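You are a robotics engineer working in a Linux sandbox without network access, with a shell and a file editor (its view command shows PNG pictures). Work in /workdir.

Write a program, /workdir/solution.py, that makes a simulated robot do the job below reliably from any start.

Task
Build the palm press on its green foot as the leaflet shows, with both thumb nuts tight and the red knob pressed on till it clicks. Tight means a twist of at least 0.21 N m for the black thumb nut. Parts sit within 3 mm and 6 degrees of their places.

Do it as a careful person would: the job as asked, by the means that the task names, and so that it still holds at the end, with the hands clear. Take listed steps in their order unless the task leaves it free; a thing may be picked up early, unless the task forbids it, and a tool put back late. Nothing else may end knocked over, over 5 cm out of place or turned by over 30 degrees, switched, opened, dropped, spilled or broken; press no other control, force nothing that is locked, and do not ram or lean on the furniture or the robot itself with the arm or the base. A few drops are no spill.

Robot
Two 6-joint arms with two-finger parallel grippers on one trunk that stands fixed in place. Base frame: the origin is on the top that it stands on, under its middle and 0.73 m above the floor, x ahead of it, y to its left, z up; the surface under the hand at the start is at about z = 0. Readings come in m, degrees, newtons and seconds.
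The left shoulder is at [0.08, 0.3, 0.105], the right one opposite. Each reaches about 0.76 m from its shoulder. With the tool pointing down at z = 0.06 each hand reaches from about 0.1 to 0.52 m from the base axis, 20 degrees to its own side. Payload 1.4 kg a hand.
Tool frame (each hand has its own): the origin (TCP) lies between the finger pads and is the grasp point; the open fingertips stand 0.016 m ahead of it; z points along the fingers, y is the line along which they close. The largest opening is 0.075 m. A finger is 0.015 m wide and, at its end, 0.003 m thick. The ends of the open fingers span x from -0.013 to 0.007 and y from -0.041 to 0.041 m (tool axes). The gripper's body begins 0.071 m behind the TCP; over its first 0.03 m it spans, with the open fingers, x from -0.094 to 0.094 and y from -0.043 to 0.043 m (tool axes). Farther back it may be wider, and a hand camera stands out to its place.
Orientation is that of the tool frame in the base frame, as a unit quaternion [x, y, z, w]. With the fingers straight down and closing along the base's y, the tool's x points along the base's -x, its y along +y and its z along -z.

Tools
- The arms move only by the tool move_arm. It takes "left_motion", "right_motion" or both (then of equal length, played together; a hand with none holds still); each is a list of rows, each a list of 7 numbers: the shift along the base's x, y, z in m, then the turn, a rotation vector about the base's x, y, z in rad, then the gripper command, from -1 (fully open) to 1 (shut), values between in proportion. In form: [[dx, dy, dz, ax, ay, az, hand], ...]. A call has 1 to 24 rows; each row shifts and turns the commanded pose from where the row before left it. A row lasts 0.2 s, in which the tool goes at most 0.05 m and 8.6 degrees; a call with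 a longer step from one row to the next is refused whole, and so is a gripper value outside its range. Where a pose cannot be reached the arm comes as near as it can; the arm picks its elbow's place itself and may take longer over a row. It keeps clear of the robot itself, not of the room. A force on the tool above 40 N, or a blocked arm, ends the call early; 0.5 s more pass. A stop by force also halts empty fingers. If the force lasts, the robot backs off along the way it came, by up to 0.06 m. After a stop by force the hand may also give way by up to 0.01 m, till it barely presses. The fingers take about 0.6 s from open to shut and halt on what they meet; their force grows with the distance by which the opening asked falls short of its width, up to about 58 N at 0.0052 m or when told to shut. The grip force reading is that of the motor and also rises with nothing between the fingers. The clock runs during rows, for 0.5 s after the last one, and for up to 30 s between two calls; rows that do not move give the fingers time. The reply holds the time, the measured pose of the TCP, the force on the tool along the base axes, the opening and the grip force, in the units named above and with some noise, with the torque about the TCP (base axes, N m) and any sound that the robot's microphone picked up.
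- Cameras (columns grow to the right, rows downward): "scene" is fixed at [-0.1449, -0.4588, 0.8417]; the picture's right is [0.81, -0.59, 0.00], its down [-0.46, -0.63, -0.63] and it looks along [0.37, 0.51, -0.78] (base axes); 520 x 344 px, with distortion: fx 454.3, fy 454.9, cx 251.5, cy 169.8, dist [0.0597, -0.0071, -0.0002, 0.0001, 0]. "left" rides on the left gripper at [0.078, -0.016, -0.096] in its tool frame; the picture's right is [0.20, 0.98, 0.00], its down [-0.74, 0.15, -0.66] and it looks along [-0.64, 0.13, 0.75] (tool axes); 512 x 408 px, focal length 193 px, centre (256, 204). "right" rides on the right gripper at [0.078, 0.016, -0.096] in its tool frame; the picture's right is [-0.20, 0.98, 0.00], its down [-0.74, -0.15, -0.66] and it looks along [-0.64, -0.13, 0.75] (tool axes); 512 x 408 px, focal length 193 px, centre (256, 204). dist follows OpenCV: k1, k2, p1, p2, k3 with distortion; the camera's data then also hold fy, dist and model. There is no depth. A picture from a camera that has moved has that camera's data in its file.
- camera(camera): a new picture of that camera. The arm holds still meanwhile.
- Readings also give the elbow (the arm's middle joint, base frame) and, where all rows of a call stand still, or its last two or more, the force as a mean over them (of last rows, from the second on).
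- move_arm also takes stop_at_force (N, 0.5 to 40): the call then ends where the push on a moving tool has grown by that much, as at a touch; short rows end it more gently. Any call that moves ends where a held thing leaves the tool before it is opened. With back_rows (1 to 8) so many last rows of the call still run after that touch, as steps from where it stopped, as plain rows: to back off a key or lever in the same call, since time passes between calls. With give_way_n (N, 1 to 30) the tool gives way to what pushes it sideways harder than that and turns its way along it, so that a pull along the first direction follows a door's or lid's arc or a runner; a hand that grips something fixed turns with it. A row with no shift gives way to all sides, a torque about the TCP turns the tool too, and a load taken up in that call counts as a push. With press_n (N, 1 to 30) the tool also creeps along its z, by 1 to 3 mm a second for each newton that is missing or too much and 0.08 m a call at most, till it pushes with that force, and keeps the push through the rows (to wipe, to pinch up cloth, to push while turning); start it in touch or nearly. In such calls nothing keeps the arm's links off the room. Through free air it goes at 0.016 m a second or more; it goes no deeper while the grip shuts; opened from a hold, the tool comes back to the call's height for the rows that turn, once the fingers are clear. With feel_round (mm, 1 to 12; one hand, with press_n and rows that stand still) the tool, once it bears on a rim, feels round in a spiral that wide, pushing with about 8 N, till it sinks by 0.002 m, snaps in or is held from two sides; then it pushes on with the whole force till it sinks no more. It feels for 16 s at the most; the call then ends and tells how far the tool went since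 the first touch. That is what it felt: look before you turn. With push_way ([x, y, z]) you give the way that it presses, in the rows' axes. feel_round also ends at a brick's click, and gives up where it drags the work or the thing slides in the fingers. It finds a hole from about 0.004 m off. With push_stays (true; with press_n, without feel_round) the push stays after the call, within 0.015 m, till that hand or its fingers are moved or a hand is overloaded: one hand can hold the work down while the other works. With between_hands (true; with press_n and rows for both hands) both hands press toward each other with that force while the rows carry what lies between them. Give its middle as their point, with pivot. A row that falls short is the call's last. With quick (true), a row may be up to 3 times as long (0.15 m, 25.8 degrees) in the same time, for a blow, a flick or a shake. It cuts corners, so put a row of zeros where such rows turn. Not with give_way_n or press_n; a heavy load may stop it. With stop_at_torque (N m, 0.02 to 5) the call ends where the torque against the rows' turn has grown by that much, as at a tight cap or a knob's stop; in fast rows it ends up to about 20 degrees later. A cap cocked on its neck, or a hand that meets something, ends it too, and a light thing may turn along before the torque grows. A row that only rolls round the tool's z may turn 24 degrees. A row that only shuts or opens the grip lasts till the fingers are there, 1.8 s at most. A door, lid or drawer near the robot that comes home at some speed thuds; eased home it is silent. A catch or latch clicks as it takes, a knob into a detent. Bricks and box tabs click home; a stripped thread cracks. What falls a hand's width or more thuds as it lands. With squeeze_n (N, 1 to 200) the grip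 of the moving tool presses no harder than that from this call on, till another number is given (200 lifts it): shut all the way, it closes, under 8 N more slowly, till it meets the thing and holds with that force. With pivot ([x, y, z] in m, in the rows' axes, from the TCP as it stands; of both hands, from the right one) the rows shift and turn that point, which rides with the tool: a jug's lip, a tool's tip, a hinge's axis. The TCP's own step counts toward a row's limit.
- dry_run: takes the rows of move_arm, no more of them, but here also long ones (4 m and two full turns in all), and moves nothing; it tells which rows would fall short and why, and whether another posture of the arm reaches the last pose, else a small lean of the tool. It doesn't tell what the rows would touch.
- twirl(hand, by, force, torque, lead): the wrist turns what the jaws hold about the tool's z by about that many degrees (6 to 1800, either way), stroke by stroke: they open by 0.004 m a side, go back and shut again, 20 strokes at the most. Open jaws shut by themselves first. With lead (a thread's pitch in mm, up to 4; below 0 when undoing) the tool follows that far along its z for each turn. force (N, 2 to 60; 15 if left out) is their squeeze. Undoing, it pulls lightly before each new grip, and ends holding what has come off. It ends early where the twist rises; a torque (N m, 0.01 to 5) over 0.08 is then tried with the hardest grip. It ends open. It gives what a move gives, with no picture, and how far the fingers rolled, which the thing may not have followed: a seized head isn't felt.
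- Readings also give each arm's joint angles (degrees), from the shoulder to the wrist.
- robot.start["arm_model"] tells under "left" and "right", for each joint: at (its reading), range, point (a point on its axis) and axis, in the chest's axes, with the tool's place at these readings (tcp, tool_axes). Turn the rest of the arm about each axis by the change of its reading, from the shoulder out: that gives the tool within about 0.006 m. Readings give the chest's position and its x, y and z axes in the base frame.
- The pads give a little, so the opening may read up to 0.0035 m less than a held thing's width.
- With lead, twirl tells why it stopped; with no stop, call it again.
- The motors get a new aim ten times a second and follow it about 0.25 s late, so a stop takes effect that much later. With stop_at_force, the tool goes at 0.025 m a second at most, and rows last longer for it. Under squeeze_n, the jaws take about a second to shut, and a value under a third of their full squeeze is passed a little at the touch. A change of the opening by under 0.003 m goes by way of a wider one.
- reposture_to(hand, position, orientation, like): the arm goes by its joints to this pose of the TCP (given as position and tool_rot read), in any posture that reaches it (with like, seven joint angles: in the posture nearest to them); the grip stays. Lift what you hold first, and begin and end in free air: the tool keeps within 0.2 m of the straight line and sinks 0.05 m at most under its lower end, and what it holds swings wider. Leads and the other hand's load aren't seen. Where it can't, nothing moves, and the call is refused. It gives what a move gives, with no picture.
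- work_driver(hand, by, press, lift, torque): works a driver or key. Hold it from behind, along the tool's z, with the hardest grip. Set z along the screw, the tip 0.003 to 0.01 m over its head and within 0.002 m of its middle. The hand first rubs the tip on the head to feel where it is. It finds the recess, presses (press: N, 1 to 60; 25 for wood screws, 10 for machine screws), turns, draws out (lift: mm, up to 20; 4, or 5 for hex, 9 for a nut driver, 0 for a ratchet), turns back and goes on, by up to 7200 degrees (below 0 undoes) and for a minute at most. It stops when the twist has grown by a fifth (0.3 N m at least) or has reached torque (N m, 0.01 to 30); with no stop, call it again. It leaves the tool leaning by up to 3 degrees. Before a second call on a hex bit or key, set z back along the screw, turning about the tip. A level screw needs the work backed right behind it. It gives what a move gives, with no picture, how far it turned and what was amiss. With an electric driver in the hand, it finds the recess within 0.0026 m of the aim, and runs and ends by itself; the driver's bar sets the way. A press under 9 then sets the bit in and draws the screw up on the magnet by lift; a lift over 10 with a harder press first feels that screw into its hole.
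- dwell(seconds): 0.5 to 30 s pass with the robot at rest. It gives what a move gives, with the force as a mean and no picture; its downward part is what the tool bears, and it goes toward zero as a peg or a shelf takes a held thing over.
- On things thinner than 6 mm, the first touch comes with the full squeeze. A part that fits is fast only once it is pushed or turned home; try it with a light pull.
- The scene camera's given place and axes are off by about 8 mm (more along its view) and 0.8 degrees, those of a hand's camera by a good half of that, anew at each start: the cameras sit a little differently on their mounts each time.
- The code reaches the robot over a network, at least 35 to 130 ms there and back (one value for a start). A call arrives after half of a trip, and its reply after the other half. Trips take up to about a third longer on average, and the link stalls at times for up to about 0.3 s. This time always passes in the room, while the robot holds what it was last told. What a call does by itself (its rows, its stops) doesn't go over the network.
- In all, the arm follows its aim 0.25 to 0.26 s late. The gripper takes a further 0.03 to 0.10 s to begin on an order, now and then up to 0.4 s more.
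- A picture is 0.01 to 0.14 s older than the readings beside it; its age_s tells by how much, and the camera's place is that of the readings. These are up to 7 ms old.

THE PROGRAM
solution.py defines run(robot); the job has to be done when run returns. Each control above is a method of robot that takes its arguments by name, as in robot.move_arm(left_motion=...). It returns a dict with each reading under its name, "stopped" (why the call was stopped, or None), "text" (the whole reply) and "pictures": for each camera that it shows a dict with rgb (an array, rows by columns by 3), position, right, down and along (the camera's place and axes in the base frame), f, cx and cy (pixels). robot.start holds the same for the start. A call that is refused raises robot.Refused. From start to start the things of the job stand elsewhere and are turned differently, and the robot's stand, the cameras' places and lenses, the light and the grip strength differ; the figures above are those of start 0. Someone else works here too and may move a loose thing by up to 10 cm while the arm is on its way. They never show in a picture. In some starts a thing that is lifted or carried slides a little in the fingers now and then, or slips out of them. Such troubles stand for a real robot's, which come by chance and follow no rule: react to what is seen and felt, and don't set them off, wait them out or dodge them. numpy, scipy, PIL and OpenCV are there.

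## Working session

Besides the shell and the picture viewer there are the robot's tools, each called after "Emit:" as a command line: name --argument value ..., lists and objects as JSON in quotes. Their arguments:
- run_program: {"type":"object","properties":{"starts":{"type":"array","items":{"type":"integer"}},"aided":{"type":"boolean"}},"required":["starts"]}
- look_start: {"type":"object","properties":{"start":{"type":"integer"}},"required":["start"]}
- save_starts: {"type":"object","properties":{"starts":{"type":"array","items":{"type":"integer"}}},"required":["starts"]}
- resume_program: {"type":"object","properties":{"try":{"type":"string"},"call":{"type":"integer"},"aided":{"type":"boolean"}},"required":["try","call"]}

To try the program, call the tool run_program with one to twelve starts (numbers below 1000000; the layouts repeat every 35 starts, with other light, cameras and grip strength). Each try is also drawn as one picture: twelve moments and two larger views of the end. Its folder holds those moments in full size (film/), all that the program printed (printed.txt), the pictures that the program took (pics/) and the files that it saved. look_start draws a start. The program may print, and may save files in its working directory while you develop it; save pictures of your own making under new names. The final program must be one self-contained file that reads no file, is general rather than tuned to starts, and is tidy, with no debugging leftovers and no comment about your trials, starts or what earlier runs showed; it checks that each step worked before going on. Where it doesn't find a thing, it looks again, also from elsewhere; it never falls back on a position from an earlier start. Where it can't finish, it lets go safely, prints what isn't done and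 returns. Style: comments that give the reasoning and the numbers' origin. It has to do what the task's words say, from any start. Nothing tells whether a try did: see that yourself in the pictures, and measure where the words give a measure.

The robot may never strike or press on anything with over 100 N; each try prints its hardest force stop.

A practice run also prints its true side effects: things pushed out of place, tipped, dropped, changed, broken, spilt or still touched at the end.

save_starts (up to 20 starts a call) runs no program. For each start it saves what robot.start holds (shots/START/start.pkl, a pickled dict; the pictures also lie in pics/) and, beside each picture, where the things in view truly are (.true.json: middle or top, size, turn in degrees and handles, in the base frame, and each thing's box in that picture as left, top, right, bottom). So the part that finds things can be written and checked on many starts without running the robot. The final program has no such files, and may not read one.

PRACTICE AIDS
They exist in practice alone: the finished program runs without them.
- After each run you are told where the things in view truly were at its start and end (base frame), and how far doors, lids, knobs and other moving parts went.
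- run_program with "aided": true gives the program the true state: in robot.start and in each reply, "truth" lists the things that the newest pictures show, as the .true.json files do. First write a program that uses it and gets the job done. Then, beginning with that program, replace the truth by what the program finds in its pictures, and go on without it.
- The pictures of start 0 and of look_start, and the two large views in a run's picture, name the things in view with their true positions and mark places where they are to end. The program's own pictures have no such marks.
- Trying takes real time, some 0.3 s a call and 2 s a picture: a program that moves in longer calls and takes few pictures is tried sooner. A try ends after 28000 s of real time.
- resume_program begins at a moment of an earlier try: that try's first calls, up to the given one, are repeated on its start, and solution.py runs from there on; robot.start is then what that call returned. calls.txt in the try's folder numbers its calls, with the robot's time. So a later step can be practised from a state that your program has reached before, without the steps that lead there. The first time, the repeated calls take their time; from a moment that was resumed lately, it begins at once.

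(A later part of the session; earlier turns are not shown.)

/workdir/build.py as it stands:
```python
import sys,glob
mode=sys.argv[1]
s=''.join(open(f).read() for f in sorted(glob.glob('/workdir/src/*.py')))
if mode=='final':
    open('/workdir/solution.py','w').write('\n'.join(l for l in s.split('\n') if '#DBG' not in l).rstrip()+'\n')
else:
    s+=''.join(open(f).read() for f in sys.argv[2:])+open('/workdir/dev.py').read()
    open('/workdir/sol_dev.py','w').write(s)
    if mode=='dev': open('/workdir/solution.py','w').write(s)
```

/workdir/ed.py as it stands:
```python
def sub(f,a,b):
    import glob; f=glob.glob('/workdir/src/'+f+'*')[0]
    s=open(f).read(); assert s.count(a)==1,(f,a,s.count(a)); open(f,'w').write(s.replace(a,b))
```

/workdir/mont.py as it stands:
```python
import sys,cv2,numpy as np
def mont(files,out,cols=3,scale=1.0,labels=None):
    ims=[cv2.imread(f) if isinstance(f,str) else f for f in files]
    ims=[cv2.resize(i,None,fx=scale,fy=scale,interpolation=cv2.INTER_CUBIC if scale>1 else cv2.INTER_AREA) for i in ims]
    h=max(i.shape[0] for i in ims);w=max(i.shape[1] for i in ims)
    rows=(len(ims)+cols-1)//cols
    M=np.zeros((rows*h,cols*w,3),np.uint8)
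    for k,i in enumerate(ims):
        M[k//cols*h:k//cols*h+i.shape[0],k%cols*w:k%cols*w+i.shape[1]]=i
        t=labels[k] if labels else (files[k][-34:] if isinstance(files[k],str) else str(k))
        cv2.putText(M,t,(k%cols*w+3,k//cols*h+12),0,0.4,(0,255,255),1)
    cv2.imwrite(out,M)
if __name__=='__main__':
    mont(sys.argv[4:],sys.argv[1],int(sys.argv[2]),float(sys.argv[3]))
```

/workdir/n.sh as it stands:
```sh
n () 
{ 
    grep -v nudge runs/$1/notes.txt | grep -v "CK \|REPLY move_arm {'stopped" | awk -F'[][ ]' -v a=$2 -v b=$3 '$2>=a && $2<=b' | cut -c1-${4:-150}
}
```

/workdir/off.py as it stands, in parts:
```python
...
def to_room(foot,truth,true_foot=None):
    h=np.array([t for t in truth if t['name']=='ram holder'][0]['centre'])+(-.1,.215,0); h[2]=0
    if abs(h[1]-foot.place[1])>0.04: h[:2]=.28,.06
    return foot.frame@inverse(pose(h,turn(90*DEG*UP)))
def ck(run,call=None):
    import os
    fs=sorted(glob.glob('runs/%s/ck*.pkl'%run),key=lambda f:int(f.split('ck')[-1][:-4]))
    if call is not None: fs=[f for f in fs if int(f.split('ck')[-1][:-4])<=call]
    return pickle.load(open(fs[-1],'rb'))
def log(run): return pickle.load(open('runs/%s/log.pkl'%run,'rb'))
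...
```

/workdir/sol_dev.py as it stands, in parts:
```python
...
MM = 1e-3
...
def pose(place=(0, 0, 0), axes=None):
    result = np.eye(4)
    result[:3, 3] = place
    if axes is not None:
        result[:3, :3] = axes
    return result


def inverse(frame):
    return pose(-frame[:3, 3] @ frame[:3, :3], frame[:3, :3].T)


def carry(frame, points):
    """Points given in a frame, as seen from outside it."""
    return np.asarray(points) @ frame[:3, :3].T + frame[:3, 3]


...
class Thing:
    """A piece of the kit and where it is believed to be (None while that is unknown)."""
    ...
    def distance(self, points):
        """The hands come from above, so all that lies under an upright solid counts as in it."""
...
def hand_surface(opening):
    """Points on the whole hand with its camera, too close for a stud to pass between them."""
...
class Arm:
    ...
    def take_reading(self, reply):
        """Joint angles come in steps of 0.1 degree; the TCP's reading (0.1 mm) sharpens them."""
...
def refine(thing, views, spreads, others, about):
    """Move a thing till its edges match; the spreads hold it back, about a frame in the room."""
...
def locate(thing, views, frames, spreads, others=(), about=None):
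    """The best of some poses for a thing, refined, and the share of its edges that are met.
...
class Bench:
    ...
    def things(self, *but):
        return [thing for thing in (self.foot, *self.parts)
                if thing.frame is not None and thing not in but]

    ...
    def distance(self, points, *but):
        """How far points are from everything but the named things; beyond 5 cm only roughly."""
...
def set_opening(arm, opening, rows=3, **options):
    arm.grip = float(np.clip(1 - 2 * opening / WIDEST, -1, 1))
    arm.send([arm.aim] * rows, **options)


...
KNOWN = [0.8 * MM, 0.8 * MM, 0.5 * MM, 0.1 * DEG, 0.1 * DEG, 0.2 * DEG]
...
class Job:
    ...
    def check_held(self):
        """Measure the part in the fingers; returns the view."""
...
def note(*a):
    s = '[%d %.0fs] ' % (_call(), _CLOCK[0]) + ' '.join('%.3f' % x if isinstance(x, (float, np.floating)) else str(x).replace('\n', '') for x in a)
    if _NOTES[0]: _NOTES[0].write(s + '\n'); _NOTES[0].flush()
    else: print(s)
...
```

```bash
cd /workdir && cat src/i_job.py
```

```text
# ---------------------------------------------------------------- the job

# Joint angles of the left arm; the right one mirrors them. The lookouts together show the
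# whole bench from above, with the arm high up and well inside the bench's edges.
RAISED = DEG * np.array([0, -15, 97, 80, 0, 0])
PARKED = DEG * np.array([3, -38, 100, 45, 0, 0])
LOOKOUTS = DEG * np.array([
    (-15, -15, 97, 80, 0, 0), (-40, -15, 97, 84, 0, -60), (3, 0, 82, 84, 0, -40),
    (-10, -15, 97, 84, 20, -75), (-10, -25, 105, 84, 20, -110), (-38, -22, 103, 84, -20, 40),
    (-30, 0, 82, 84, 0, 75), (-15, -25, 105, 84, -20, 110), (10, -15, 97, 84, -20, 110),
    (10, -15, 97, 84, -20, 40)])
# How freely a fit may move a part whose place is known but for the calibration's last errors.
KNOWN = [0.8 * MM, 0.8 * MM, 0.5 * MM, 0.1 * DEG, 0.1 * DEG, 0.2 * DEG]

# The leaflet's steps: the part, and how far along the foot its seat lies.
STEPS = [("die", 0), ("sleeve", -0.05), ("sleeve", 0.05), ("bridge", 0), ("nut", -0.05),
         ("nut", 0.05), ("spring", 0), ("ram", 0), ("knob", 0)]
RECEIVERS = {"nut": "bridge", "spring": "bridge", "ram": "bridge", "knob": "ram"}  # else the foot
THREAD_PITCH, NUT_DOWN = 1.25 * MM, 109 * MM  # M8; the height of the bridge's top
# Joint friction alone reads as a twist of up to 0.12 N m. A squeeze of 15 N slips at about
# 0.23 N m, so it runs a nut down without harm. Tight is the task's 0.21, that friction and a margin.
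SEATED_TWIST, TIGHT_TWIST, RUNNING_SQUEEZE, FULL_SQUEEZE = 0.17, 0.4, 15, 200


def above(part, tool, gap):
    """The tool's pose, raised till the fingertips are by a gap higher than the part."""
    return raised(tool, part.top + gap + 16 * MM - tool[2, 3])


def settled(part, frame):
    """The pose that a part tips into when it is let go on the bench."""
    tilt = np.arccos(np.clip(frame[2, 2], -1, 1))
    change = min((DEG * rest - tilt for rest in LOOKS[part.kind][1]), key=abs)
    axis = np.cross(UP, frame[:3, 2])
    return part.resting(carry(frame, part.height / 2 * UP) * (1, 1, 0),
                        turn(change * axis / (norm(axis) + 1e-9)) @ frame[:3, :3])


def lose(part, why, *hints):
    """Mark a part as missing; returns the failure that tells of it."""
    part.hints, part.frame, part.fitted = [part.frame, *hints], None, False
    return Failed(f"the {part.kind} {why}")


class Job:
    """The two arms at work on the bench, one at a time while the other is parked."""

    def __init__(self, robot):
        self.arms = [Arm(robot, name) for name in ("left", "right")]
        self.bench = None

    def park(self):
        parked = self.arm.mirrored(PARKED)
        if abs(self.arm.aim - parked).max() > 5 * DEG:
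            travel(self.bench, self.arm, self.arm.tool_for(parked))

    def use(self, arm):
        if arm is not self.arm:
            self.park()
            self.arm = arm

    # ------------------------------------------------------------ looking

    def look_out(self, lookouts):
        views = []
        for arm in self.arms:
            for joints in arm.mirrored(lookouts):
                drive(arm, [joints], rest=2)
                views.append(arm.look())
            drive(arm, [arm.mirrored(PARKED)])
            measure_bench_colour(arm, views[-len(lookouts):])
        return views

    def look_at_foot(self, foot, earlier):
        """Views of the foot in new postures, high up and short of the leaflet behind it."""
        def surely_clear(arm, joints):
            tool = arm.tool_for(joints)
            front = carry(tool, hand_surface(WIDEST))[:, 0].max()
            return (front < max(foot.place[0] + 0.06, 0.44) and tool[0, 3] > 0.14
                    and arm.side * tool[1, 3] > -0.14)

        views = []
        for arm in self.arms:
            used = [view.posture[0] for view in earlier if view.arm is arm]
            for joints in viewpoints(arm, foot.place + 0.03 * UP, 7, surely_clear, used):
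                path = route(arm, [arm.goal, arm.tool_for(joints)], 0.17)
                if arm.can_follow(path):
                    drive(arm, path, rest=2, learn=True)
                    views.append(arm.look())
            drive(arm, route(arm, [arm.goal, arm.tool_for(arm.mirrored(PARKED))], 0.17))
        return views

    def survey(self):
        """Look over the bench, calibrate the arms on the foot, and find the parts."""
        for arm in self.arms:
            arm.send(arm.rows_through([arm.joints + DEG * np.array([0, -10, 0, 3, 0, 0]), RAISED]))
            arm.restate_aim(arm.mirrored(LOOKOUTS[0]))
        views = self.look_out(LOOKOUTS)
        foot = spot_foot(views)
        if foot is None:
            views += self.look_out(LOOKOUTS * (1, 1, 1, 0.9, 0, -1))
            foot = spot_foot(views)
        if foot is None:
            raise Hopeless("the green foot is nowhere in sight")
        close = []
        for _ in range(3):
            close += self.look_at_foot(foot, close)
            agreeing = calibrate(self.arms, views + close, foot)
            note('calibrated', agreeing, foot.frame[:2])  #DBG
            if min(agreeing) >= 7:  # six numbers from each view, for 30 unknowns
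                break
        else:
            raise Hopeless("the views of the foot do not agree with one another")
        self.bench = Bench(views + close, foot)
        self.bench.find_missing(views + close, fallen=False)

    def search(self):
        """Look for the missing parts from nearby: first where they may be, then all over."""
        bench, views = self.bench, []
        spots = [np.array([x, bench.foot.place[1] + y, 0]) for x in (0.1, 0.27, 0.44)
                 for y in (-0.36, -0.14, 0.08, 0.3)]
        for part in bench.missing():
            hint = (part.hints or [bench.foot.frame])[0][:3, 3] * (1, 1, 0)
            spots = sorted([hint, *spots], key=lambda spot, hint=hint: norm(spot - hint))
            while part.frame is None:
                if not spots:
                    raise Hopeless(f"the {part.kind} is nowhere to be seen")
                views += self.look_at(spots.pop(0) + 0.02 * UP)
                bench.find_missing(views, fallen=True)

    def look_at(self, spot):
        """Some views of a spot, by the handier arm if that has a safe way to them."""
        def allowed(arm, joints):
            eye = (arm.tool_for(joints) @ arm.given_mount)[:3, 3]
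            past = spot + 0.03 * (eye - spot) / norm(eye - spot)
            return (not any(thing.hides(past[None], eye)[0] for thing in self.bench.things())
                    and clearance(self.bench, arm, joints) > 0.025)

        views = []
        for arm in sorted(self.arms, key=lambda arm: abs(norm(spot - arm.base) - 0.33)):
            for joints in viewpoints(arm, spot, 3, allowed, lowest=0.14):
                self.use(arm)
                set_opening(arm, WIDEST, 1)
                way = find_way(self.bench, arm, arm.tool_for(joints))
                if way:
                    drive(arm, way, rest=2)
                    views.append(arm.look())
            if len(views) > 1:
                break
        return views

    def check_resting(self, part):
        """Measure a part that should be resting before the hand; returns how far off it is."""
        view = self.arm.look()
        frame, met = locate_resting(part, [view], 10 * MM, self.bench.things(part))
        note('measure', part.kind, ((frame - part.frame)[:3, 3] / MM).round(1), met, debug_view(view, Thing(part.kind, frame)))  #DBG
        if met < part.least_met:
            raise lose(part, "is not where it was expected")
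        expected, part.frame = part.middle, frame
        return norm(part.middle - expected)

    def check_held(self):
        """Measure the part in the fingers; returns the view."""
        arm, part = self.arm, self.arm.held
        part.frame, view = arm.tool @ arm.in_hand, arm.look()
        frame, met = locate_held(part, view, arm.tool, self.bench.things(part))
        note('held', part.kind, (step_between(part.frame, frame) / ([MM] * 3 + [DEG] * 3)).round(1), met, debug_view(view, Thing(part.kind, frame)))  #DBG
        if not arm.grips(arm.grasp.hold.width) or met < part.least_met:
            raise Failed(f"the {part.kind} is not seen in the fingers")
        part.frame, arm.in_hand = frame, inverse(arm.tool) @ frame
        return view

    # ------------------------------------------------------------ handling

    def pick(self, grasp):
        arm, part, (planned, width) = self.arm, grasp.part, grasp.hold
        part.frame = grasp.lift
        tool = part.frame @ inverse(planned)
        arm.barred.append(arm.joints_for(tool))
        set_opening(arm, width + SPARE, 1, squeeze_n=FULL_SQUEEZE)
        travel(self.bench, arm, above(part, tool, 0.02), rest=2, learn=True)
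        if self.check_resting(part) > 6 * MM:
            raise Failed(f"the {part.kind} has moved")
        tool = part.frame @ inverse(planned)
        glide(arm, above(part, tool, 6 * MM), 0.04, rest=2, learn=True)
        glide(arm, tool, rest=2, learn=True)
        home_in(arm, PAD, carry(tool, PAD), 0.7 * MM)
        # The fingers will centre and square the part along their y; the other errors stay.
        off = step_between(pose(PAD), inverse(arm.tool) @ tool @ pose(PAD)) * (1, 0, 1, 0, 1, 0)
        arm.in_hand = pose(PAD) @ step(off) @ pose(-PAD) @ planned
        set_opening(arm, 0, 4)
        note('gripped', part.kind, arm.opening / MM, arm.reply[arm.name + '_finger_force'])  #DBG
        if not arm.grips(width):
            raise lose(part, "was missed by the fingers")
        arm.grasp = grasp._replace(lift=part.frame)
        glide(arm, raised(arm.goal, 0.03), 0.06, rest=1)
        self.check_held()
        off = step_between(pose(PAD), arm.in_hand @ inverse(planned) @ pose(PAD))
        if norm(off[:3]) > 8 * MM or norm(off[3:]) > 8 * DEG:
            raise Failed(f"the {part.kind} has slid in the fingers")
        arm.barred.pop()

    def carry_to(self, frame):
        """Carry the held part to a pose in free air, and see how it then lies in the fingers."""
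        travel(self.bench, self.arm, frame @ inverse(self.arm.in_hand), rest=1)
        self.check_held()

    def let_go(self, frame):
        """Open and draw back; returns how far the part is then seen from this pose."""
        arm, part = self.arm, self.arm.held
        drive(arm, [arm.joints])  # a strained arm would jump as the fingers open
        opening, arm.grasp, part.frame = arm.grasp.hold.width + RELEASE, None, frame
        set_opening(arm, opening)
        glide(arm, above(part, arm.goal, 0.02), rest=1)
        return self.check_resting(part)

    def set_down(self, frame):
        arm = self.arm
        self.carry_to(raised(frame, 15 * MM))
        glide(arm, raised(frame, 4 * MM) @ inverse(arm.in_hand), 0.02, rest=2, learn=True)
        glide(arm, raised(frame, -MM) @ inverse(arm.in_hand), 0.01, rest=1)
        self.let_go(settled(arm.held, frame))

    def short_of(self, seat):
        """How far the held part is still above its seat."""
        return (self.arm.tool @ self.arm.in_hand - seat)[2, 3]

    def start_in(self, seat):
        """Bring the held part to its seat and start it there; returns the seat as it is seen.

        The part is dipped 6 mm by the shoulder alone. If it stays up on the rim, which the soft
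        arm feels as a few newtons, it is lifted and dipped again a little to the side.
        """
        arm, part, bench = self.arm, self.arm.held, self.bench
        sizes = HANDLING[part.kind]
        depth, rise = sizes.entry - sizes.home, sizes.approach - sizes.home
        started = (5 if part.kind == "knob" else 3) * MM  # under the knob the spring gives too
        receiver = next(thing for thing in bench.things()
                        if thing.kind == RECEIVERS.get(part.kind, "foot"))
        self.carry_to(raised(seat, rise + 10 * MM))
        for attempt in range(9):
            if attempt % 3 == 0:
                glide(arm, raised(seat, rise) @ inverse(arm.in_hand), 0.02, rest=2,
                      learn=attempt == 0)
                if attempt == 0: checkpoint(self, 'hover', part.kind, seat)  #DBG
                frame, met = locate(receiver, [self.check_held()], receiver.frame[None], KNOWN,
                                    bench.things(receiver))
                note('receiver', (frame - receiver.frame)[:3, 3] / MM, met)  #DBG
                seen = frame @ inverse(receiver.frame) @ seat
            tip = arm.in_hand[:3, 3]
            sink = point_slopes(arm, tip)[:, 1]
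            aside = turn(2.4 * attempt * UP)[0] * 0.5 * MM * np.sqrt(attempt)  # a sunflower spiral
            hover = pose(depth * UP + aside + 4 * MM * sink / sink[2]) @ seen
            glide(arm, hover @ inverse(arm.in_hand), rest=2, learn=attempt == 0)
            home_in(arm, tip, hover[:3, 3], 0.4 * MM)
            note('hover', (arm.tool @ arm.in_hand - seen)[:3, 3] / MM, turn_of(arm.tool @ arm.in_hand @ inverse(seen)) / DEG)  #DBG
            drive(arm, [arm.joints - np.eye(6)[1] * down * MM / sink[2] for down in range(2, 11, 2)],
                  rest=1)
            note('tap', part.kind, attempt, (depth - self.short_of(seen)) / MM, arm.reply[arm.name + '_wrist_force'])  #DBG
            if self.short_of(seen) < depth - started:
                return seen
        raise Failed(f"the {part.kind} does not go in")

    def press_on(self, seat):
        """Press the knob ever harder till it clicks, which takes about 5 N."""
        arm = self.arm
        for force in range(3, 19, 3):
            below = raised(seat, self.short_of(seat) - 2 * MM)
            drive(arm, [arm.joints_for(below @ inverse(arm.in_hand))], rest=1, push=force)
            note('press', force, self.short_of(seat) / MM, arm.reply[arm.name + '_wrist_force'], arm.heard)  #DBG
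            if "snap" in arm.heard or "click" in arm.heard:
                glide(arm, raised(seat, -MM) @ inverse(arm.in_hand), 0.04, rest=1)
                return
        raise Failed("the knob has not clicked")

    def slide_home(self, seat):
        """Lower a started part; if it binds, push a little. A spring would then leap off."""
        arm, part = self.arm, self.arm.held
        for push in [0] if part.wire else [0, 4, 8]:
            glide(arm, raised(seat, -MM) @ inverse(arm.in_hand), 0.04, rest=1, push=push)
            note('home', part.kind, push, self.short_of(seat) / MM, arm.reply[arm.name + '_wrist_force'])  #DBG
            if self.short_of(seat) < 2.5 * MM:
                return
        self.check_held()
        if self.short_of(seat) > 4 * MM:
            raise Failed(f"the {part.kind} sticks above its seat")

    def put_in(self, seat):
        arm, part = self.arm, self.arm.held
        arm.barred.append(arm.joints_for(seat @ inverse(arm.in_hand)))
        arm.heard = ""
        finish = self.press_on if part.kind == "knob" else self.slide_home
        finish(self.start_in(seat))
        if self.let_go(seat) > 3 * MM:
            part.frame = seat
            raise lose(part, "does not seem to sit right")

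    def screw(self, nut):
        """Run a nut down in long strokes with a light grip. Before it can seat, which would
        twist it out of that grip, go on with the hardest one in small steps till it is tight.
        """
        width, begun_at = HANDLING["nut"].width, nut.place[2]
        arm, stroke = choose_stroke(self.bench, self.arms, nut, begun_at - NUT_DOWN)
        if len(stroke) < 5:
            raise Hopeless("there is no room to turn the nut")
        note('stroke', arm.name, len(stroke), np.arccos(-stroke[0][2, 2]) / DEG)  #DBG

        def path(tools, lower=0.0):
            return [arm.joints_for(raised(tool, nut.place[2] - begun_at - lower)) for tool in tools]

        self.use(arm)
        set_opening(arm, width + SPARE, 1)
        travel(self.bench, arm, above(nut, stroke[0], 0.01))
        glide(arm, stroke[0], 0.04, rest=2, learn=True)
        turns, twist, per_row = 0, 0, STROKE_STEP / (2 * np.pi)
        while twist < TIGHT_TWIST and turns < 9:
            turns_left = (nut.place[2] - NUT_DOWN) / THREAD_PITCH
            running = twist < SEATED_TWIST and turns_left > 0.25 + len(stroke) * per_row
            set_opening(arm, 0, 1 if running else 4,
                        squeeze_n=RUNNING_SQUEEZE if running else FULL_SQUEEZE)
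            if not arm.grips(width):
                raise Failed("the fingers have missed the nut")
            twists = []  #DBG
            done = 1
            while done < len(stroke) and twist < (SEATED_TWIST if running else TIGHT_TWIST):
                rows = len(stroke) // 2 if running else 2 if twist < SEATED_TWIST else 1
                tools, done = stroke[done:done + rows], done + rows
                # For its first turn the nut is pressed down a little, so that the thread takes.
                drive(arm, path(tools, 1.5 * MM * (turns < 1)), rest=int(not running))
                turns += len(tools) * per_row
                nut.frame[2, 3] = max(begun_at - turns * THREAD_PITCH, NUT_DOWN)
                twist = arm.reply[arm.name + "_torque"][2]
                twists.append(twist)  #DBG
            note('turned', turns, twists, arm.opening / MM, arm.reply[arm.name + '_finger_force'], (arm.tool - arm.goal)[:3, 3] / MM)  #DBG
            drive(arm, [arm.joints])
            set_opening(arm, width + SPARE, 1 if running else 2)
            if twist < TIGHT_TWIST:
                drive(arm, path(stroke[:done][::-1]))
        glide(arm, above(nut, arm.goal, 0.02))
        arm.restate_aim(arm.target)  # so many rows add up to an error of about half a degree
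        if twist < TIGHT_TWIST or nut.place[2] > NUT_DOWN + THREAD_PITCH:
            raise Failed("the nut has not come down tight on the bridge")
        return True

    # ------------------------------------------------------------ the steps

    def bring(self, kind, seat):
        """Make one move toward getting a part of this kind onto its seat; True once it is there."""
        bench = self.bench
        parts = [part for part in bench.loose() if part.kind == kind]
        for part in parts:
            if part.upright and norm(part.place - seat[:3, 3]) < 3.5 * MM:
                part.frame, part.fitted = seat.copy(), True
                return True
        hidden = [part for part in bench.loose() if part.kind in RECEIVERS and kind not in RECEIVERS
                  and norm(part.place - bench.foot.place) < 0.15
                  and press_would_hide(bench, self.arms, part)]
        grasp, direct = hidden and grasp_for_stopover(bench, self.arms, hidden[0]), False
        if not (grasp and grasp.merit):
            grasp, direct = next_grasp(bench, self.arms, parts, seat)
        note('grasp', grasp.part.kind, grasp.merit, grasp.arm.name, carry(inverse(grasp.hold.in_hand), PAD) / MM, np.arctan2(grasp.hold.in_hand[0, 2], -grasp.hold.in_hand[2, 2]) / DEG, direct or grasp.put[:3, 3])  #DBG
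        self.use(grasp.arm)
        if all(guard_allows(grasp.arm, frame @ inverse(grasp.hold.in_hand))
               for frame in (grasp.lift, grasp.put)):
            self.pick(grasp)
            (self.put_in if direct else self.set_down)(grasp.put)
        return False

    def recover(self):
        """After a mishap: free the hand, and put what it still holds back where it was."""
        arm, grasp = self.arm, self.arm.grasp
        if grasp:
            set_opening(arm, 0)  # gives empty fingers the time to shut
            if not arm.grips(grasp.hold.width):
                grasp.part.frame, arm.grasp = arm.tool @ arm.in_hand, None
                print(lose(grasp.part, "has slipped out of the fingers", grasp.put))
        if not arm.held and arm.grip == 1:
            set_opening(arm, arm.opening + RELEASE)
        if arm.tool[2, 3] < 0.25:
            glide(arm, raised(arm.tool, 0.02 if arm.held else 0.04))
        arm.restate_aim(arm.target)
        checkpoint(self, 'trouble')  #DBG
        if arm.held:
            self.set_down(grasp.lift)

    def persist(self, action, *arguments):
        """Repeat an action till it reports that it is done, recovering from each mishap."""
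        troubled = False
        for _ in range(20):
            try:
                if troubled:
                    self.recover()
                    troubled = False
                self.search()
                if action(*arguments):
                    for arm in self.arms:
                        arm.barred.clear()
                    return
            except (Failed, self.arm.robot.Refused) as mishap:
                troubled = True
                print(mishap)
                note('TROUBLE', mishap)  #DBG
        raise Hopeless("too many tries have failed")

    def fit(self, kind, along):
        seat = self.bench.foot.frame @ pose([along, 0, HANDLING[kind].home])
        checkpoint(self, 'before', kind, along)  #DBG
        self.persist(self.bring, kind, seat)
        if kind == "nut":
            checkpoint(self, 'screw', along)  #DBG
            self.persist(self.screw,
                         min(self.bench.parts, key=lambda part: norm(part.place - seat[:3, 3])))

    def leave(self):
        """End with the hands empty and clear of the work."""
        for attempt in range(3):
            with contextlib.suppress(Failed, self.arm.robot.Refused):
                if attempt or self.arm.grip == 1:
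                    self.recover()
                self.park()
                return
        print(f"The {self.arm.name} arm could not be parked.")


def run(robot):
    job, steps = Job(robot), list(STEPS)
    try:
        job.survey()
        while steps:
            job.fit(*steps[0])
            del steps[0]
        print("The press is built, both nuts are tight and the knob has clicked.")
    except (Hopeless, Failed, robot.Refused) as why:
        print(f"Stopped, as {why}. Not fitted: {', '.join(kind for kind, _ in steps)}.")
    if job.bench:
        job.leave()
    if not steps:
        for _ in range(3):  # the spring may go on quivering for a minute after it is let go
            robot.dwell(seconds=30)
```

```bash
cd /workdir && cat ed.py && python3 - <<'E'
from ed import sub
sub('i_', '''                frame, met = locate(receiver, [self.check_held()], receiver.frame[None], KNOWN,
                                    bench.things(receiver))
                note('receiver', (frame - receiver.frame)[:3, 3] / MM, met)  #DBG
                seen = frame @ inverse(receiver.frame) @ seat
''', '''                sighted = Thing(receiver.kind, receiver.frame)
                refine(sighted, [self.check_held()], KNOWN, bench.things(receiver),
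                       pose(sighted.middle))
                note('receiver', (sighted.frame - receiver.frame)[:3, 3] / MM)  #DBG
                seen = sighted.frame @ inverse(receiver.frame) @ seat
''')
E
. ./n.sh; n 030_start56 0 400 220 | grep -v nudge | tail -40; cat runs/030_start56/printed.txt | tail -8
```

```text
def sub(f,a,b):
    import glob; f=glob.glob('/workdir/src/'+f+'*')[0]
    s=open(f).read(); assert s.count(a)==1,(f,a,s.count(a)); open(f,'w').write(s.replace(a,b))
[118 201s] held spring [-1.8  0.   0.7 -0.   0.1 -0. ] 0.320 [([0.336, -0.071, 0.035], 1)]
[119 201s] travel right [ 0.14  -0.051  0.048] safety 1.000 21 0 False
[121 206s] held spring [-0.4  0.1  2.   0.1 -0.2 -0. ] 0.331 [([0.137, -0.048, 0.02], 0)]
[127 213s] measure spring [1.3 3.7 0. ] 0.254 [([0.139, -0.046, 0.008], 0)]
[127 213s] grasp nut 0.470 left [ 0.  0. 18.] 0.000 [ 0.14  0.04 -0.  ]
[128 213s] travel right [ 0.317 -0.321  0.365] safety 1.000 18 0 False
[133 228s] travel left [ 0.341 -0.027  0.051] safety 1.000 17 0 False
[135 233s] measure nut [-0.2  1.4  0. ] 0.359 [([0.34, -0.02, 0.008], 0)]
[147 248s] homed 10 [ 1.043  0.405 -1.935]
[148 249s] gripped nut 28.700 50.300
[150 251s] held nut [ 1.1  0.1 -1.   0.  -0.5  0. ] 0.429 [([0.341, -0.022, 0.035], 0)]
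[151 251s] travel left [0.139 0.044 0.042] safety 1.000 26 0 False
[154 258s] held nut [-0.2 -0.   0.3 -0.   0.5 -0. ] 0.488 [([0.137, 0.044, 0.022], 1)]
[160 265s] measure nut [0.7 1.3 0. ] 0.549 [([0.137, 0.043, 0.008], 0)]
[160 265s] grasp die 0.668 right [ 0.  0. 23.] 20.000 True
[161 265s] travel left [0.323 0.309 0.377] safety 1.000 19 0 False
[166 273s] travel right [0.256 0.129 0.056] safety 1.000 30 0 False
[169 282s] measure die [-0.9 -0.5  0.2] 0.443 [([0.25, 0.134, 0.01], 0)]
[173 287s] homed 2 [-0.564 -0.022 -1.194]
[174 288s] gripped die 24.700 50.000
[176 290s] held die [-3.6  0.  -1.2  0.   0.  -0. ] 0.238 [([0.249, 0.14, 0.01], 0)]
[176 290s] TROUBLE the die is not seen in the fingers
[177 291s] TROUBLE right arm: stopped in row 1 (right hand): the held thing left the tool; the commanded pose is now the measured one
[182 296s] travel right [ 0.317 -0.321  0.365] safety 1.000 29 0 False
[186 305s] travel left [0.302 0.059 0.14 ] safety 1.000 21 0 False
[190 312s] travel left [0.124 0.14  0.14 ] safety 1.000 10 0 False
[194 316s] travel left [0.191 0.213 0.14 ] safety 1.000 31 0 False
[197 324s] sighted die [0.255 0.136 0.01 ] 1.000 0.506 0.426
[197 324s] grasp die 0.660 right [ 0.  0. 23.] 20.000 True
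[198 324s] travel left [0.323 0.309 0.377] safety 1.000 14 0 False
[203 336s] travel right [0.255 0.136 0.056] safety 1.000 33 0 False
[206 345s] measure die [-0.2 -0.9  0.2] 0.410 [([0.249, 0.14, 0.01], 0)]
[211 352s] homed 3 [ 0.337 -0.197 -0.189]
[212 354s] gripped die 25.000 50.400
[214 355s] held die [-0.1  0.2  1.9  0.   0.3 -0. ] 0.428 [([0.247, 0.137, 0.031], 1)]
[215 355s] travel right [ 0.283 -0.046  0.063] safety 1.000 35 0 False
[218 366s] held die [-0.2  0.   0.3 -0.   0.5 -0. ] 0.435 [([0.286, -0.041, 0.04], 1)]
[220 367s] held die [-0.1  0.   0.1 -0.   0.1 -0. ] 0.449 [([0.285, -0.041, 0.031], 1)]
[220 367s] Traceback (most recent call last): |   File "solution.py", line 2166, in run |     try: _run(_Rec(robot)) |          ~~~~^^^^^^^^^^^^^ |   File "solution.py", line 2101, in run |     job.fit(*steps[0]) |     ~
[220 367s] END real 606.605 cpu 80.253
                                               ~~~~~~~~~~~~^^^^^^^^^^^^^^
  File "solution.py", line 779, in colour_share
    filled = sum((mask * view.colour(LOOKS[thing.kind][0])).sum() for mask, view in zip(masks, views))
  File "solution.py", line 779, in <genexpr>
    filled = sum((mask * view.colour(LOOKS[thing.kind][0])).sum() for mask, view in zip(masks, views))
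                                     ~~~~~^^^^^^^^^^^^
KeyError: 'foot'
```

```bash
cd /workdir && export OMP_NUM_THREADS=1 OPENBLAS_NUM_THREADS=1 && python3 build.py dev && . ./n.sh; n 030_start56 85 122 200 | tail -40; head -3 runs/030_start56/printed.txt; cat t25.py
```

```text
[92 130s] fingers left 0.907 [ 3.06   1.397  9.735 -0.129  0.192  0.28 ]
[92 130s] fingers right 0.901 [-3.375  3.125 14.461 -0.266  0.092  0.1  ]
[92 130s] errors left [0. 3. 2. 1. 3. 1. 1. 3. 1. 4. 2. 1. 0. 1.] prior 17.894
[92 130s] errors right [ 1.  9.  6. 28.  1.  2.  1.  5.  1.  4.  1.  2.  3.  5.  3.] prior 24.137
[92 130s] errors left [0. 4. 3. 2. 4. 1. 1. 1. 2. 3. 6. 1. 1. 0.] prior 7.645
[92 130s] errors right [ 2. 18.  5.  2.  2.  2.  1.  1.  2.  1.  6. 12.  6.  4.  1.  1.] prior 10.409
[92 130s] errors left [  1.   4.  13.   3.   0.   2.   9.  18.   2.  84.   1.   2. 190.   5.   2.   4.  10.] prior 8.908
[92 130s] errors right [ 2.  2.  1.  5.  3.  2.  8. 18.  2.  1.  2.  3. 96.  2. 28.  3.  0.] prior 10.339
[92 130s] errors left [ 2.  4.  9.  2.  1.  1. 10. 36.  3.  2.  2.  1.  2.  6.  6.  3.  9.] prior 9.011
[92 130s] errors right [0. 3. 1. 4. 3. 1. 9. 3. 2. 5. 1. 5. 2. 2. 2. 8. 3. 1.] prior 10.737
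[92 130s] errors left [ 1.  4.  8.  2.  0.  1. 11. 39.  3.  2.  2.  1.  2.  4.  6.  2.  9.] prior 9.092
[92 130s] errors right [0. 4. 1. 4. 3. 1. 9. 3. 2. 6. 1. 5. 2. 2. 2. 9. 3. 1.] prior 10.751
[92 130s] calibrated [15, 17] [[ 0.021 -1.     0.     0.282] [ 1.     0.021  0.    -0.045]]
[92 130s] sighted nut [ 0.366 -0.175  0.007] 1.000 0.566 0.521
[92 130s] sighted knob [ 0.291 -0.228  0.016] 1.000 0.523 0.507
[92 130s] sighted bridge [ 0.11  -0.133  0.012] 1.000 0.557 0.423
[92 130s] sighted sleeve [0.345 0.091 0.037] 1.000 0.410 0.452
[92 130s] sighted die [0.256 0.129 0.009] 1.000 0.483 0.365
[92 130s] sighted nut [ 0.343 -0.027  0.007] 1.000 0.457 0.363
[92 130s] sighted ram [ 0.413 -0.327  0.05 ] 1.000 0.318 0.465
[92 130s] sighted sleeve [0.415 0.085 0.037] 1.000 0.395 0.342
[92 130s] sighted spring [ 0.338 -0.076  0.014] 1.000 0.236 0.330
[92 130s] grasp nut 0.470 right [ 0.  0. 15.] 0.000 [ 0.14 -0.05 -0.  ]
[96 161s] travel right [ 0.341 -0.027  0.051] safety 1.000 15 0 False
[98 165s] measure nut [-0.  -0.8  0. ] 0.423 [([0.34, -0.02, 0.008], 0)]
[103 172s] not homed [  2.983   0.053 -11.723] [[-0.205  0.255 -0.177 -0.124 -0.022 -0.105] [ 0.145  0.159  0.004 -0.517 -0.31   0.047]]
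[103 172s] TROUBLE the right hand does not get where it is sent
[105 174s] grasp spring 0.475 right [ 0.  0. 29.] -10.000 [ 0.14  -0.05  -0.001]
[109 189s] travel right [ 0.335 -0.076  0.064] safety 1.000 9 0 False
[111 192s] measure spring [ 1.4 -1.   0. ] 0.234 [([0.337, -0.07, 0.008], 0)]
[115 198s] homed 2 [-0.061 -0.302 -0.162]
[116 199s] gripped spring 22.700 50.400
[118 201s] held spring [-1.8  0.   0.7 -0.   0.1 -0. ] 0.320 [([0.336, -0.071, 0.035], 1)]
[119 201s] travel right [ 0.14  -0.051  0.048] safety 1.000 21 0 False
[121 206s] held spring [-0.4  0.1  2.   0.1 -0.2 -0. ] 0.331 [([0.137, -0.048, 0.02], 0)]
the right hand does not get where it is sent
the die is not seen in the fingers
right arm: stopped in row 1 (right hand): the held thing left the tool; the commanded pose is now the measured one
from off import *
L=log(sys.argv[1]); last=None
for i in range(int(sys.argv[3]),int(sys.argv[4])):
    n,k,r=L[i]
    if n=='camera': print(i,[(t['centre'],t.get('tilt'),t.get('yaw')) for t in r['truth'] if KIND.get(t['name'])==sys.argv[2]],end=' ')
print()
```

```bash
cd /workdir && export OMP_NUM_THREADS=1 OPENBLAS_NUM_THREADS=1 && cat off.py && cat tx.py && python3 tx.py 030_start56 99 100 101 102 103 104 2>&1 | cut -c1-400; ls runs/030_start56 runs/030_start56/film
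```

```text
import pickle,json,sys,time,glob
import sol_dev
from sol_dev import *
from mont import mont
KIND={'brass nest die':'die','spacer sleeve':'sleeve','green press bridge':'bridge','return spring':'spring','steel ram':'ram','black thumb nut':'nut','red palm knob':'knob'}
class Fake:
    def __init__(s,start): s.start=start
    def __reduce__(s): return (str,('robot',))
def load(d,upto=None):
    """replay a log: arms, views (with .truth, .call), truth list"""
    L=pickle.load(open(d+'/log.pkl','rb'))[:upto]
    R=Fake(L[0][2]); arms={n:Arm(R,n) for n in ('left','right')}; views=[]; truth={}
    for i,(n,k,r) in enumerate(L):
        if isinstance(r,str): continue
        for t in r.get('truth') or []: truth[t['name'],tuple(t['centre'])]=t
        if n=='move_arm':
            for a in arms.values():
                if a.name+'_motion' in k:
                    T=chain(a.base,a.aim)[0]
                    for row in k[a.name+'_motion']: T=pose(T[:3,3]+row[:3],turn(row[3:6])@T[:3,:3])
                    a.aim=unchain(a.base,T); a.take_reading(r)
        elif n=='reposture_to':
            a=arms[k['hand']]; a.aim=unchain(a.base,pose(k['position'],Rotation.from_quat(k['orientation']).as_matrix())); a.take_reading(r)
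        elif n=='camera' and k['camera'] in arms:
            v=View(arms[k['camera']],r['pictures'][k['camera']]); v.truth=r.get('truth'); v.call=i; views.append(v)
    return list(arms.values()),views,list(truth.values())
def draw(v,things,col=(0,255,255),S=1,im=None,frame=None,others=()):
    if im is None: im=cv2.resize(v.rgb[...,::-1],None,fx=S,fy=S,interpolation=cv2.INTER_CUBIC)
    for t in things:
        p,_=visible_edges(v,t,others)
        for u in v.project(p,frame): 
            x,y=np.rint((u+.5)*S-.5).astype(int)
            if 0<=x<im.shape[1] and 0<=y<im.shape[0]: im[y,x]=col
    return im
def to_room(foot,truth,true_foot=None):
    h=np.array([t for t in truth if t['name']=='ram holder'][0]['centre'])+(-.1,.215,0); h[2]=0
    if abs(h[1]-foot.place[1])>0.04: h[:2]=.28,.06
    return foot.frame@inverse(pose(h,turn(90*DEG*UP)))
def ck(run,call=None):
    import os
    fs=sorted(glob.glob('runs/%s/ck*.pkl'%run),key=lambda f:int(f.split('ck')[-1][:-4]))
    if call is not None: fs=[f for f in fs if int(f.split('ck')[-1][:-4])<=call]
    return pickle.load(open(fs[-1],'rb'))
def log(run): return pickle.load(open('runs/%s/log.pkl'%run,'rb'))
def replay(run,upto=None):
    """views of a run with its own calibration; job of the last checkpoint; truth->room"""
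    job,_=ck(run,upto); arms,views,truth=load('runs/'+run,upto)
    for a,b in zip(arms,job.arms): a.errors,a.bench_colour=b.errors,b.bench_colour
    for v in views: v.follow_calibration()
    return job,views,to_room(job.bench.foot,truth)
def zoom(v,point,half=40,S=4,things=()):
    u=np.rint(v.project(point)).astype(int); im=draw(v,things,S=S)
    im=cv2.copyMakeBorder(im,*[half*S]*4,cv2.BORDER_CONSTANT)
    return np.ascontiguousarray(im[max(u[1],0)*S:(max(u[1],0)+2*half)*S,max(u[0],0)*S:(max(u[0],0)+2*half)*S])
def renew(b):
    """bring an old checkpoint's things up to the present classes"""
    b.fixed=[Thing("robot",pose())]
    for t in [b.foot,*b.parts]:
        n=Thing(t.kind,t.frame); n.fitted=t.fitted; t.__dict__.update(n.__dict__)
    return b
import pickle,sys
L=pickle.load(open('runs/%s/log.pkl'%sys.argv[1],'rb'))
for i in map(int,sys.argv[2:]):
    n,k,r=L[i]
    arm=[a for a in ('left','right') if a+'_motion' in k]
    print(i,n,' | '.join(l for l in (r if isinstance(r,str) else r['text']).split('\n') if not l.startswith(('left_','right_','chest','clock')) and 'joints allow' not in l or arm and l.startswith((arm[0]+'_pos',arm[0]+'_wrist',arm[0]+'_joint')))[:520])
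99 move_arm right_position: [0.3356, -0.0186, 0.0377] | right_wrist_force: [2.6, 2.8, 1.2] | right_joint angles: [41.3, 36.9, 0.0, 75.7, 66.9, 88.2, 32.9]
100 move_arm right_position: [0.3353, -0.0177, 0.0357] | right_wrist_force: [1.6, 1.0, 10.1] | right_joint angles: [41.3, 37.0, 0.0, 76.1, 66.4, 87.7, 33.0]
101 move_arm right_position: [0.3349, -0.0174, 0.0356] | right_wrist_force: [-2.9, -2.7, 6.6] | right_joint angles: [41.3, 37.2, 0.0, 75.8, 66.7, 87.7, 33.0]
102 move_arm right_position: [0.3352, -0.0177, 0.0356] | right_wrist_force: [-3.9, -3.1, 6.5] | right_joint angles: [41.3, 37.2, 0.0, 75.7, 66.8, 87.8, 32.9]
103 move_arm right_position: [0.3351, -0.0175, 0.0356] | right_wrist_force: [-2.6, -1.8, 7.0] | right_joint angles: [41.3, 37.2, 0.0, 75.7, 66.8, 87.8, 32.9]
104 move_arm right_position: [0.3365, -0.0166, 0.0749] | right_wrist_force: [-0.1, -0.4, -0.9] | right_joint angles: [41.2, 36.9, 0.0, 67.3, 75.6, 87.5, 32.8]
runs/030_start56:
calls.txt
ck092.pkl
ck105.pkl
ck181.pkl
ck219.pkl
dbg
film
film.png
log.pkl
notes.txt
pics
printed.txt
solution.py

runs/030_start56/film:
00_0s.png
01_22s.png
02_43s.png
03_65s.png
04_89s.png
05_107s.png
06_160s.png
07_199s.png
08_234s.png
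09_274s.png
10_322s.png
11_367s.png
```

```bash
cd /workdir && export OMP_NUM_THREADS=1 OPENBLAS_NUM_THREADS=1 && cat > tmp/q1.py <<'E'
from off import *
np.set_printoptions(precision=3,suppress=True,linewidth=200)
job,_=ck('030_start56',92); L=log('030_start56'); b=job.bench
a=job.arms[1]; a.take_reading(L[102][2]); a.aim=a.joints
T=a.tool; print(T, a.opening)
P=carry(T,hand_surface(round(a.opening,3)))
for t in b.things():
    d=t.distance(P); i=d.argmin(); print(t.kind,t.place,round(d[i]/MM,1),hand_surface(round(a.opening,3))[i]/MM)
print(L[97][2]['truth'][0].keys())
M=to_room(b.foot,[t for n,k,r in L[:93] if not isinstance(r,str) for t in r.get('truth') or []])
for t in L[98][2]['truth']: print(t['name'],carry(M,t['centre']))
E
PYTHONPATH=. python3 tmp/q1.py; ls runs/030_start56/pics | tail -22 | head -8
```

```text
179_left.json
179_left.png
186_left.json
186_left.png
196_right.json
196_right.png
204_right.json
204_right.pngTraceback (most recent call last):
  File "/workdir/tmp/q1.py", line 1, in <module>
    from off import *
  File "/workdir/off.py", line 2, in <module>
    import sol_dev
  File "/workdir/sol_dev.py", line 16, in <module>
    import cv2
ModuleNotFoundError: No module named 'cv2'
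```

```bash
cd /workdir && cat > env.sh <<'E'
export OMP_NUM_THREADS=1 OPENBLAS_NUM_THREADS=1 PYTHONPATH=/workdir:$PYTHONPATH
. /workdir/n.sh
E
. ./env.sh; python3 tmp/q1.py
```

```text
[[-0.984 -0.18  -0.014  0.338]
 [-0.18   0.984 -0.002 -0.028]
 [ 0.015  0.    -1.     0.032]
 [ 0.     0.     0.     1.   ]] 0.0439
foot [ 0.282 -0.045  0.   ] 0.4 [ 5.4 25.  15.7]
bridge [ 0.11  -0.133  0.   ] 153.8 [102. -38. -90.]
die [ 0.256  0.129 -0.001] 135.0 [  6.   40.1 -37. ]
knob [ 0.291 -0.228 -0.   ] 152.8 [  6. -43. -44.]
nut [ 0.366 -0.175 -0.   ] 108.7 [ -0.9 -35.3 -25.5]
sleeve [ 0.345  0.091 -0.   ] 59.7 [-24.2  46.  -52. ]
ram [ 0.413 -0.327 -0.   ] 246.8 [-16.6 -47.  -71. ]
spring [ 0.338 -0.076 -0.001] 8.5 [  5.8 -27.8  -0.9]
sleeve [ 0.415  0.085 -0.001] 42.1 [-92.  46. -52.]
nut [ 0.343 -0.027 -0.   ] 6.8 [-4.  22.  15.7]
dict_keys(['name', 'centre', 'size', 'yaw', 'tilt', 'foot_top_z'])
brass nest die [0.256 0.129 0.01 ]
spacer sleeve [0.344 0.09  0.038]
spacer sleeve [0.415 0.085 0.038]
green press bridge [ 0.11  -0.133  0.012]
return spring [ 0.339 -0.077  0.008]
steel ram [ 0.413 -0.327  0.051]
black thumb nut [ 0.343 -0.027  0.008]
black thumb nut [ 0.367 -0.175  0.008]
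red palm knob [ 0.29  -0.229  0.016]
return spring coils [ 0.339 -0.077  0.023]
palm press leaflet [ 0.56  -0.103  0.133]
ram holder [ 0.378 -0.263  0.019]
big plunger [0.358 0.276 0.016]
big plunger [0.32  0.277 0.016]
big plunger [0.396 0.275 0.016]
big plunger [0.282 0.278 0.016]
```

```bash
cd /workdir && . ./env.sh && python3 - <<'E'
from ed import sub
sub('i_', '''        arm, grasp = self.arm, self.arm.grasp
        if grasp:
            set_opening(arm, 0)''', '''        arm, grasp = self.arm, self.arm.grasp
        arm.trims *= 0  # they may have been learnt against an obstacle
        if grasp:
            set_opening(arm, 0)''')
E
python3 build.py dev
```

```text
(no output)
```

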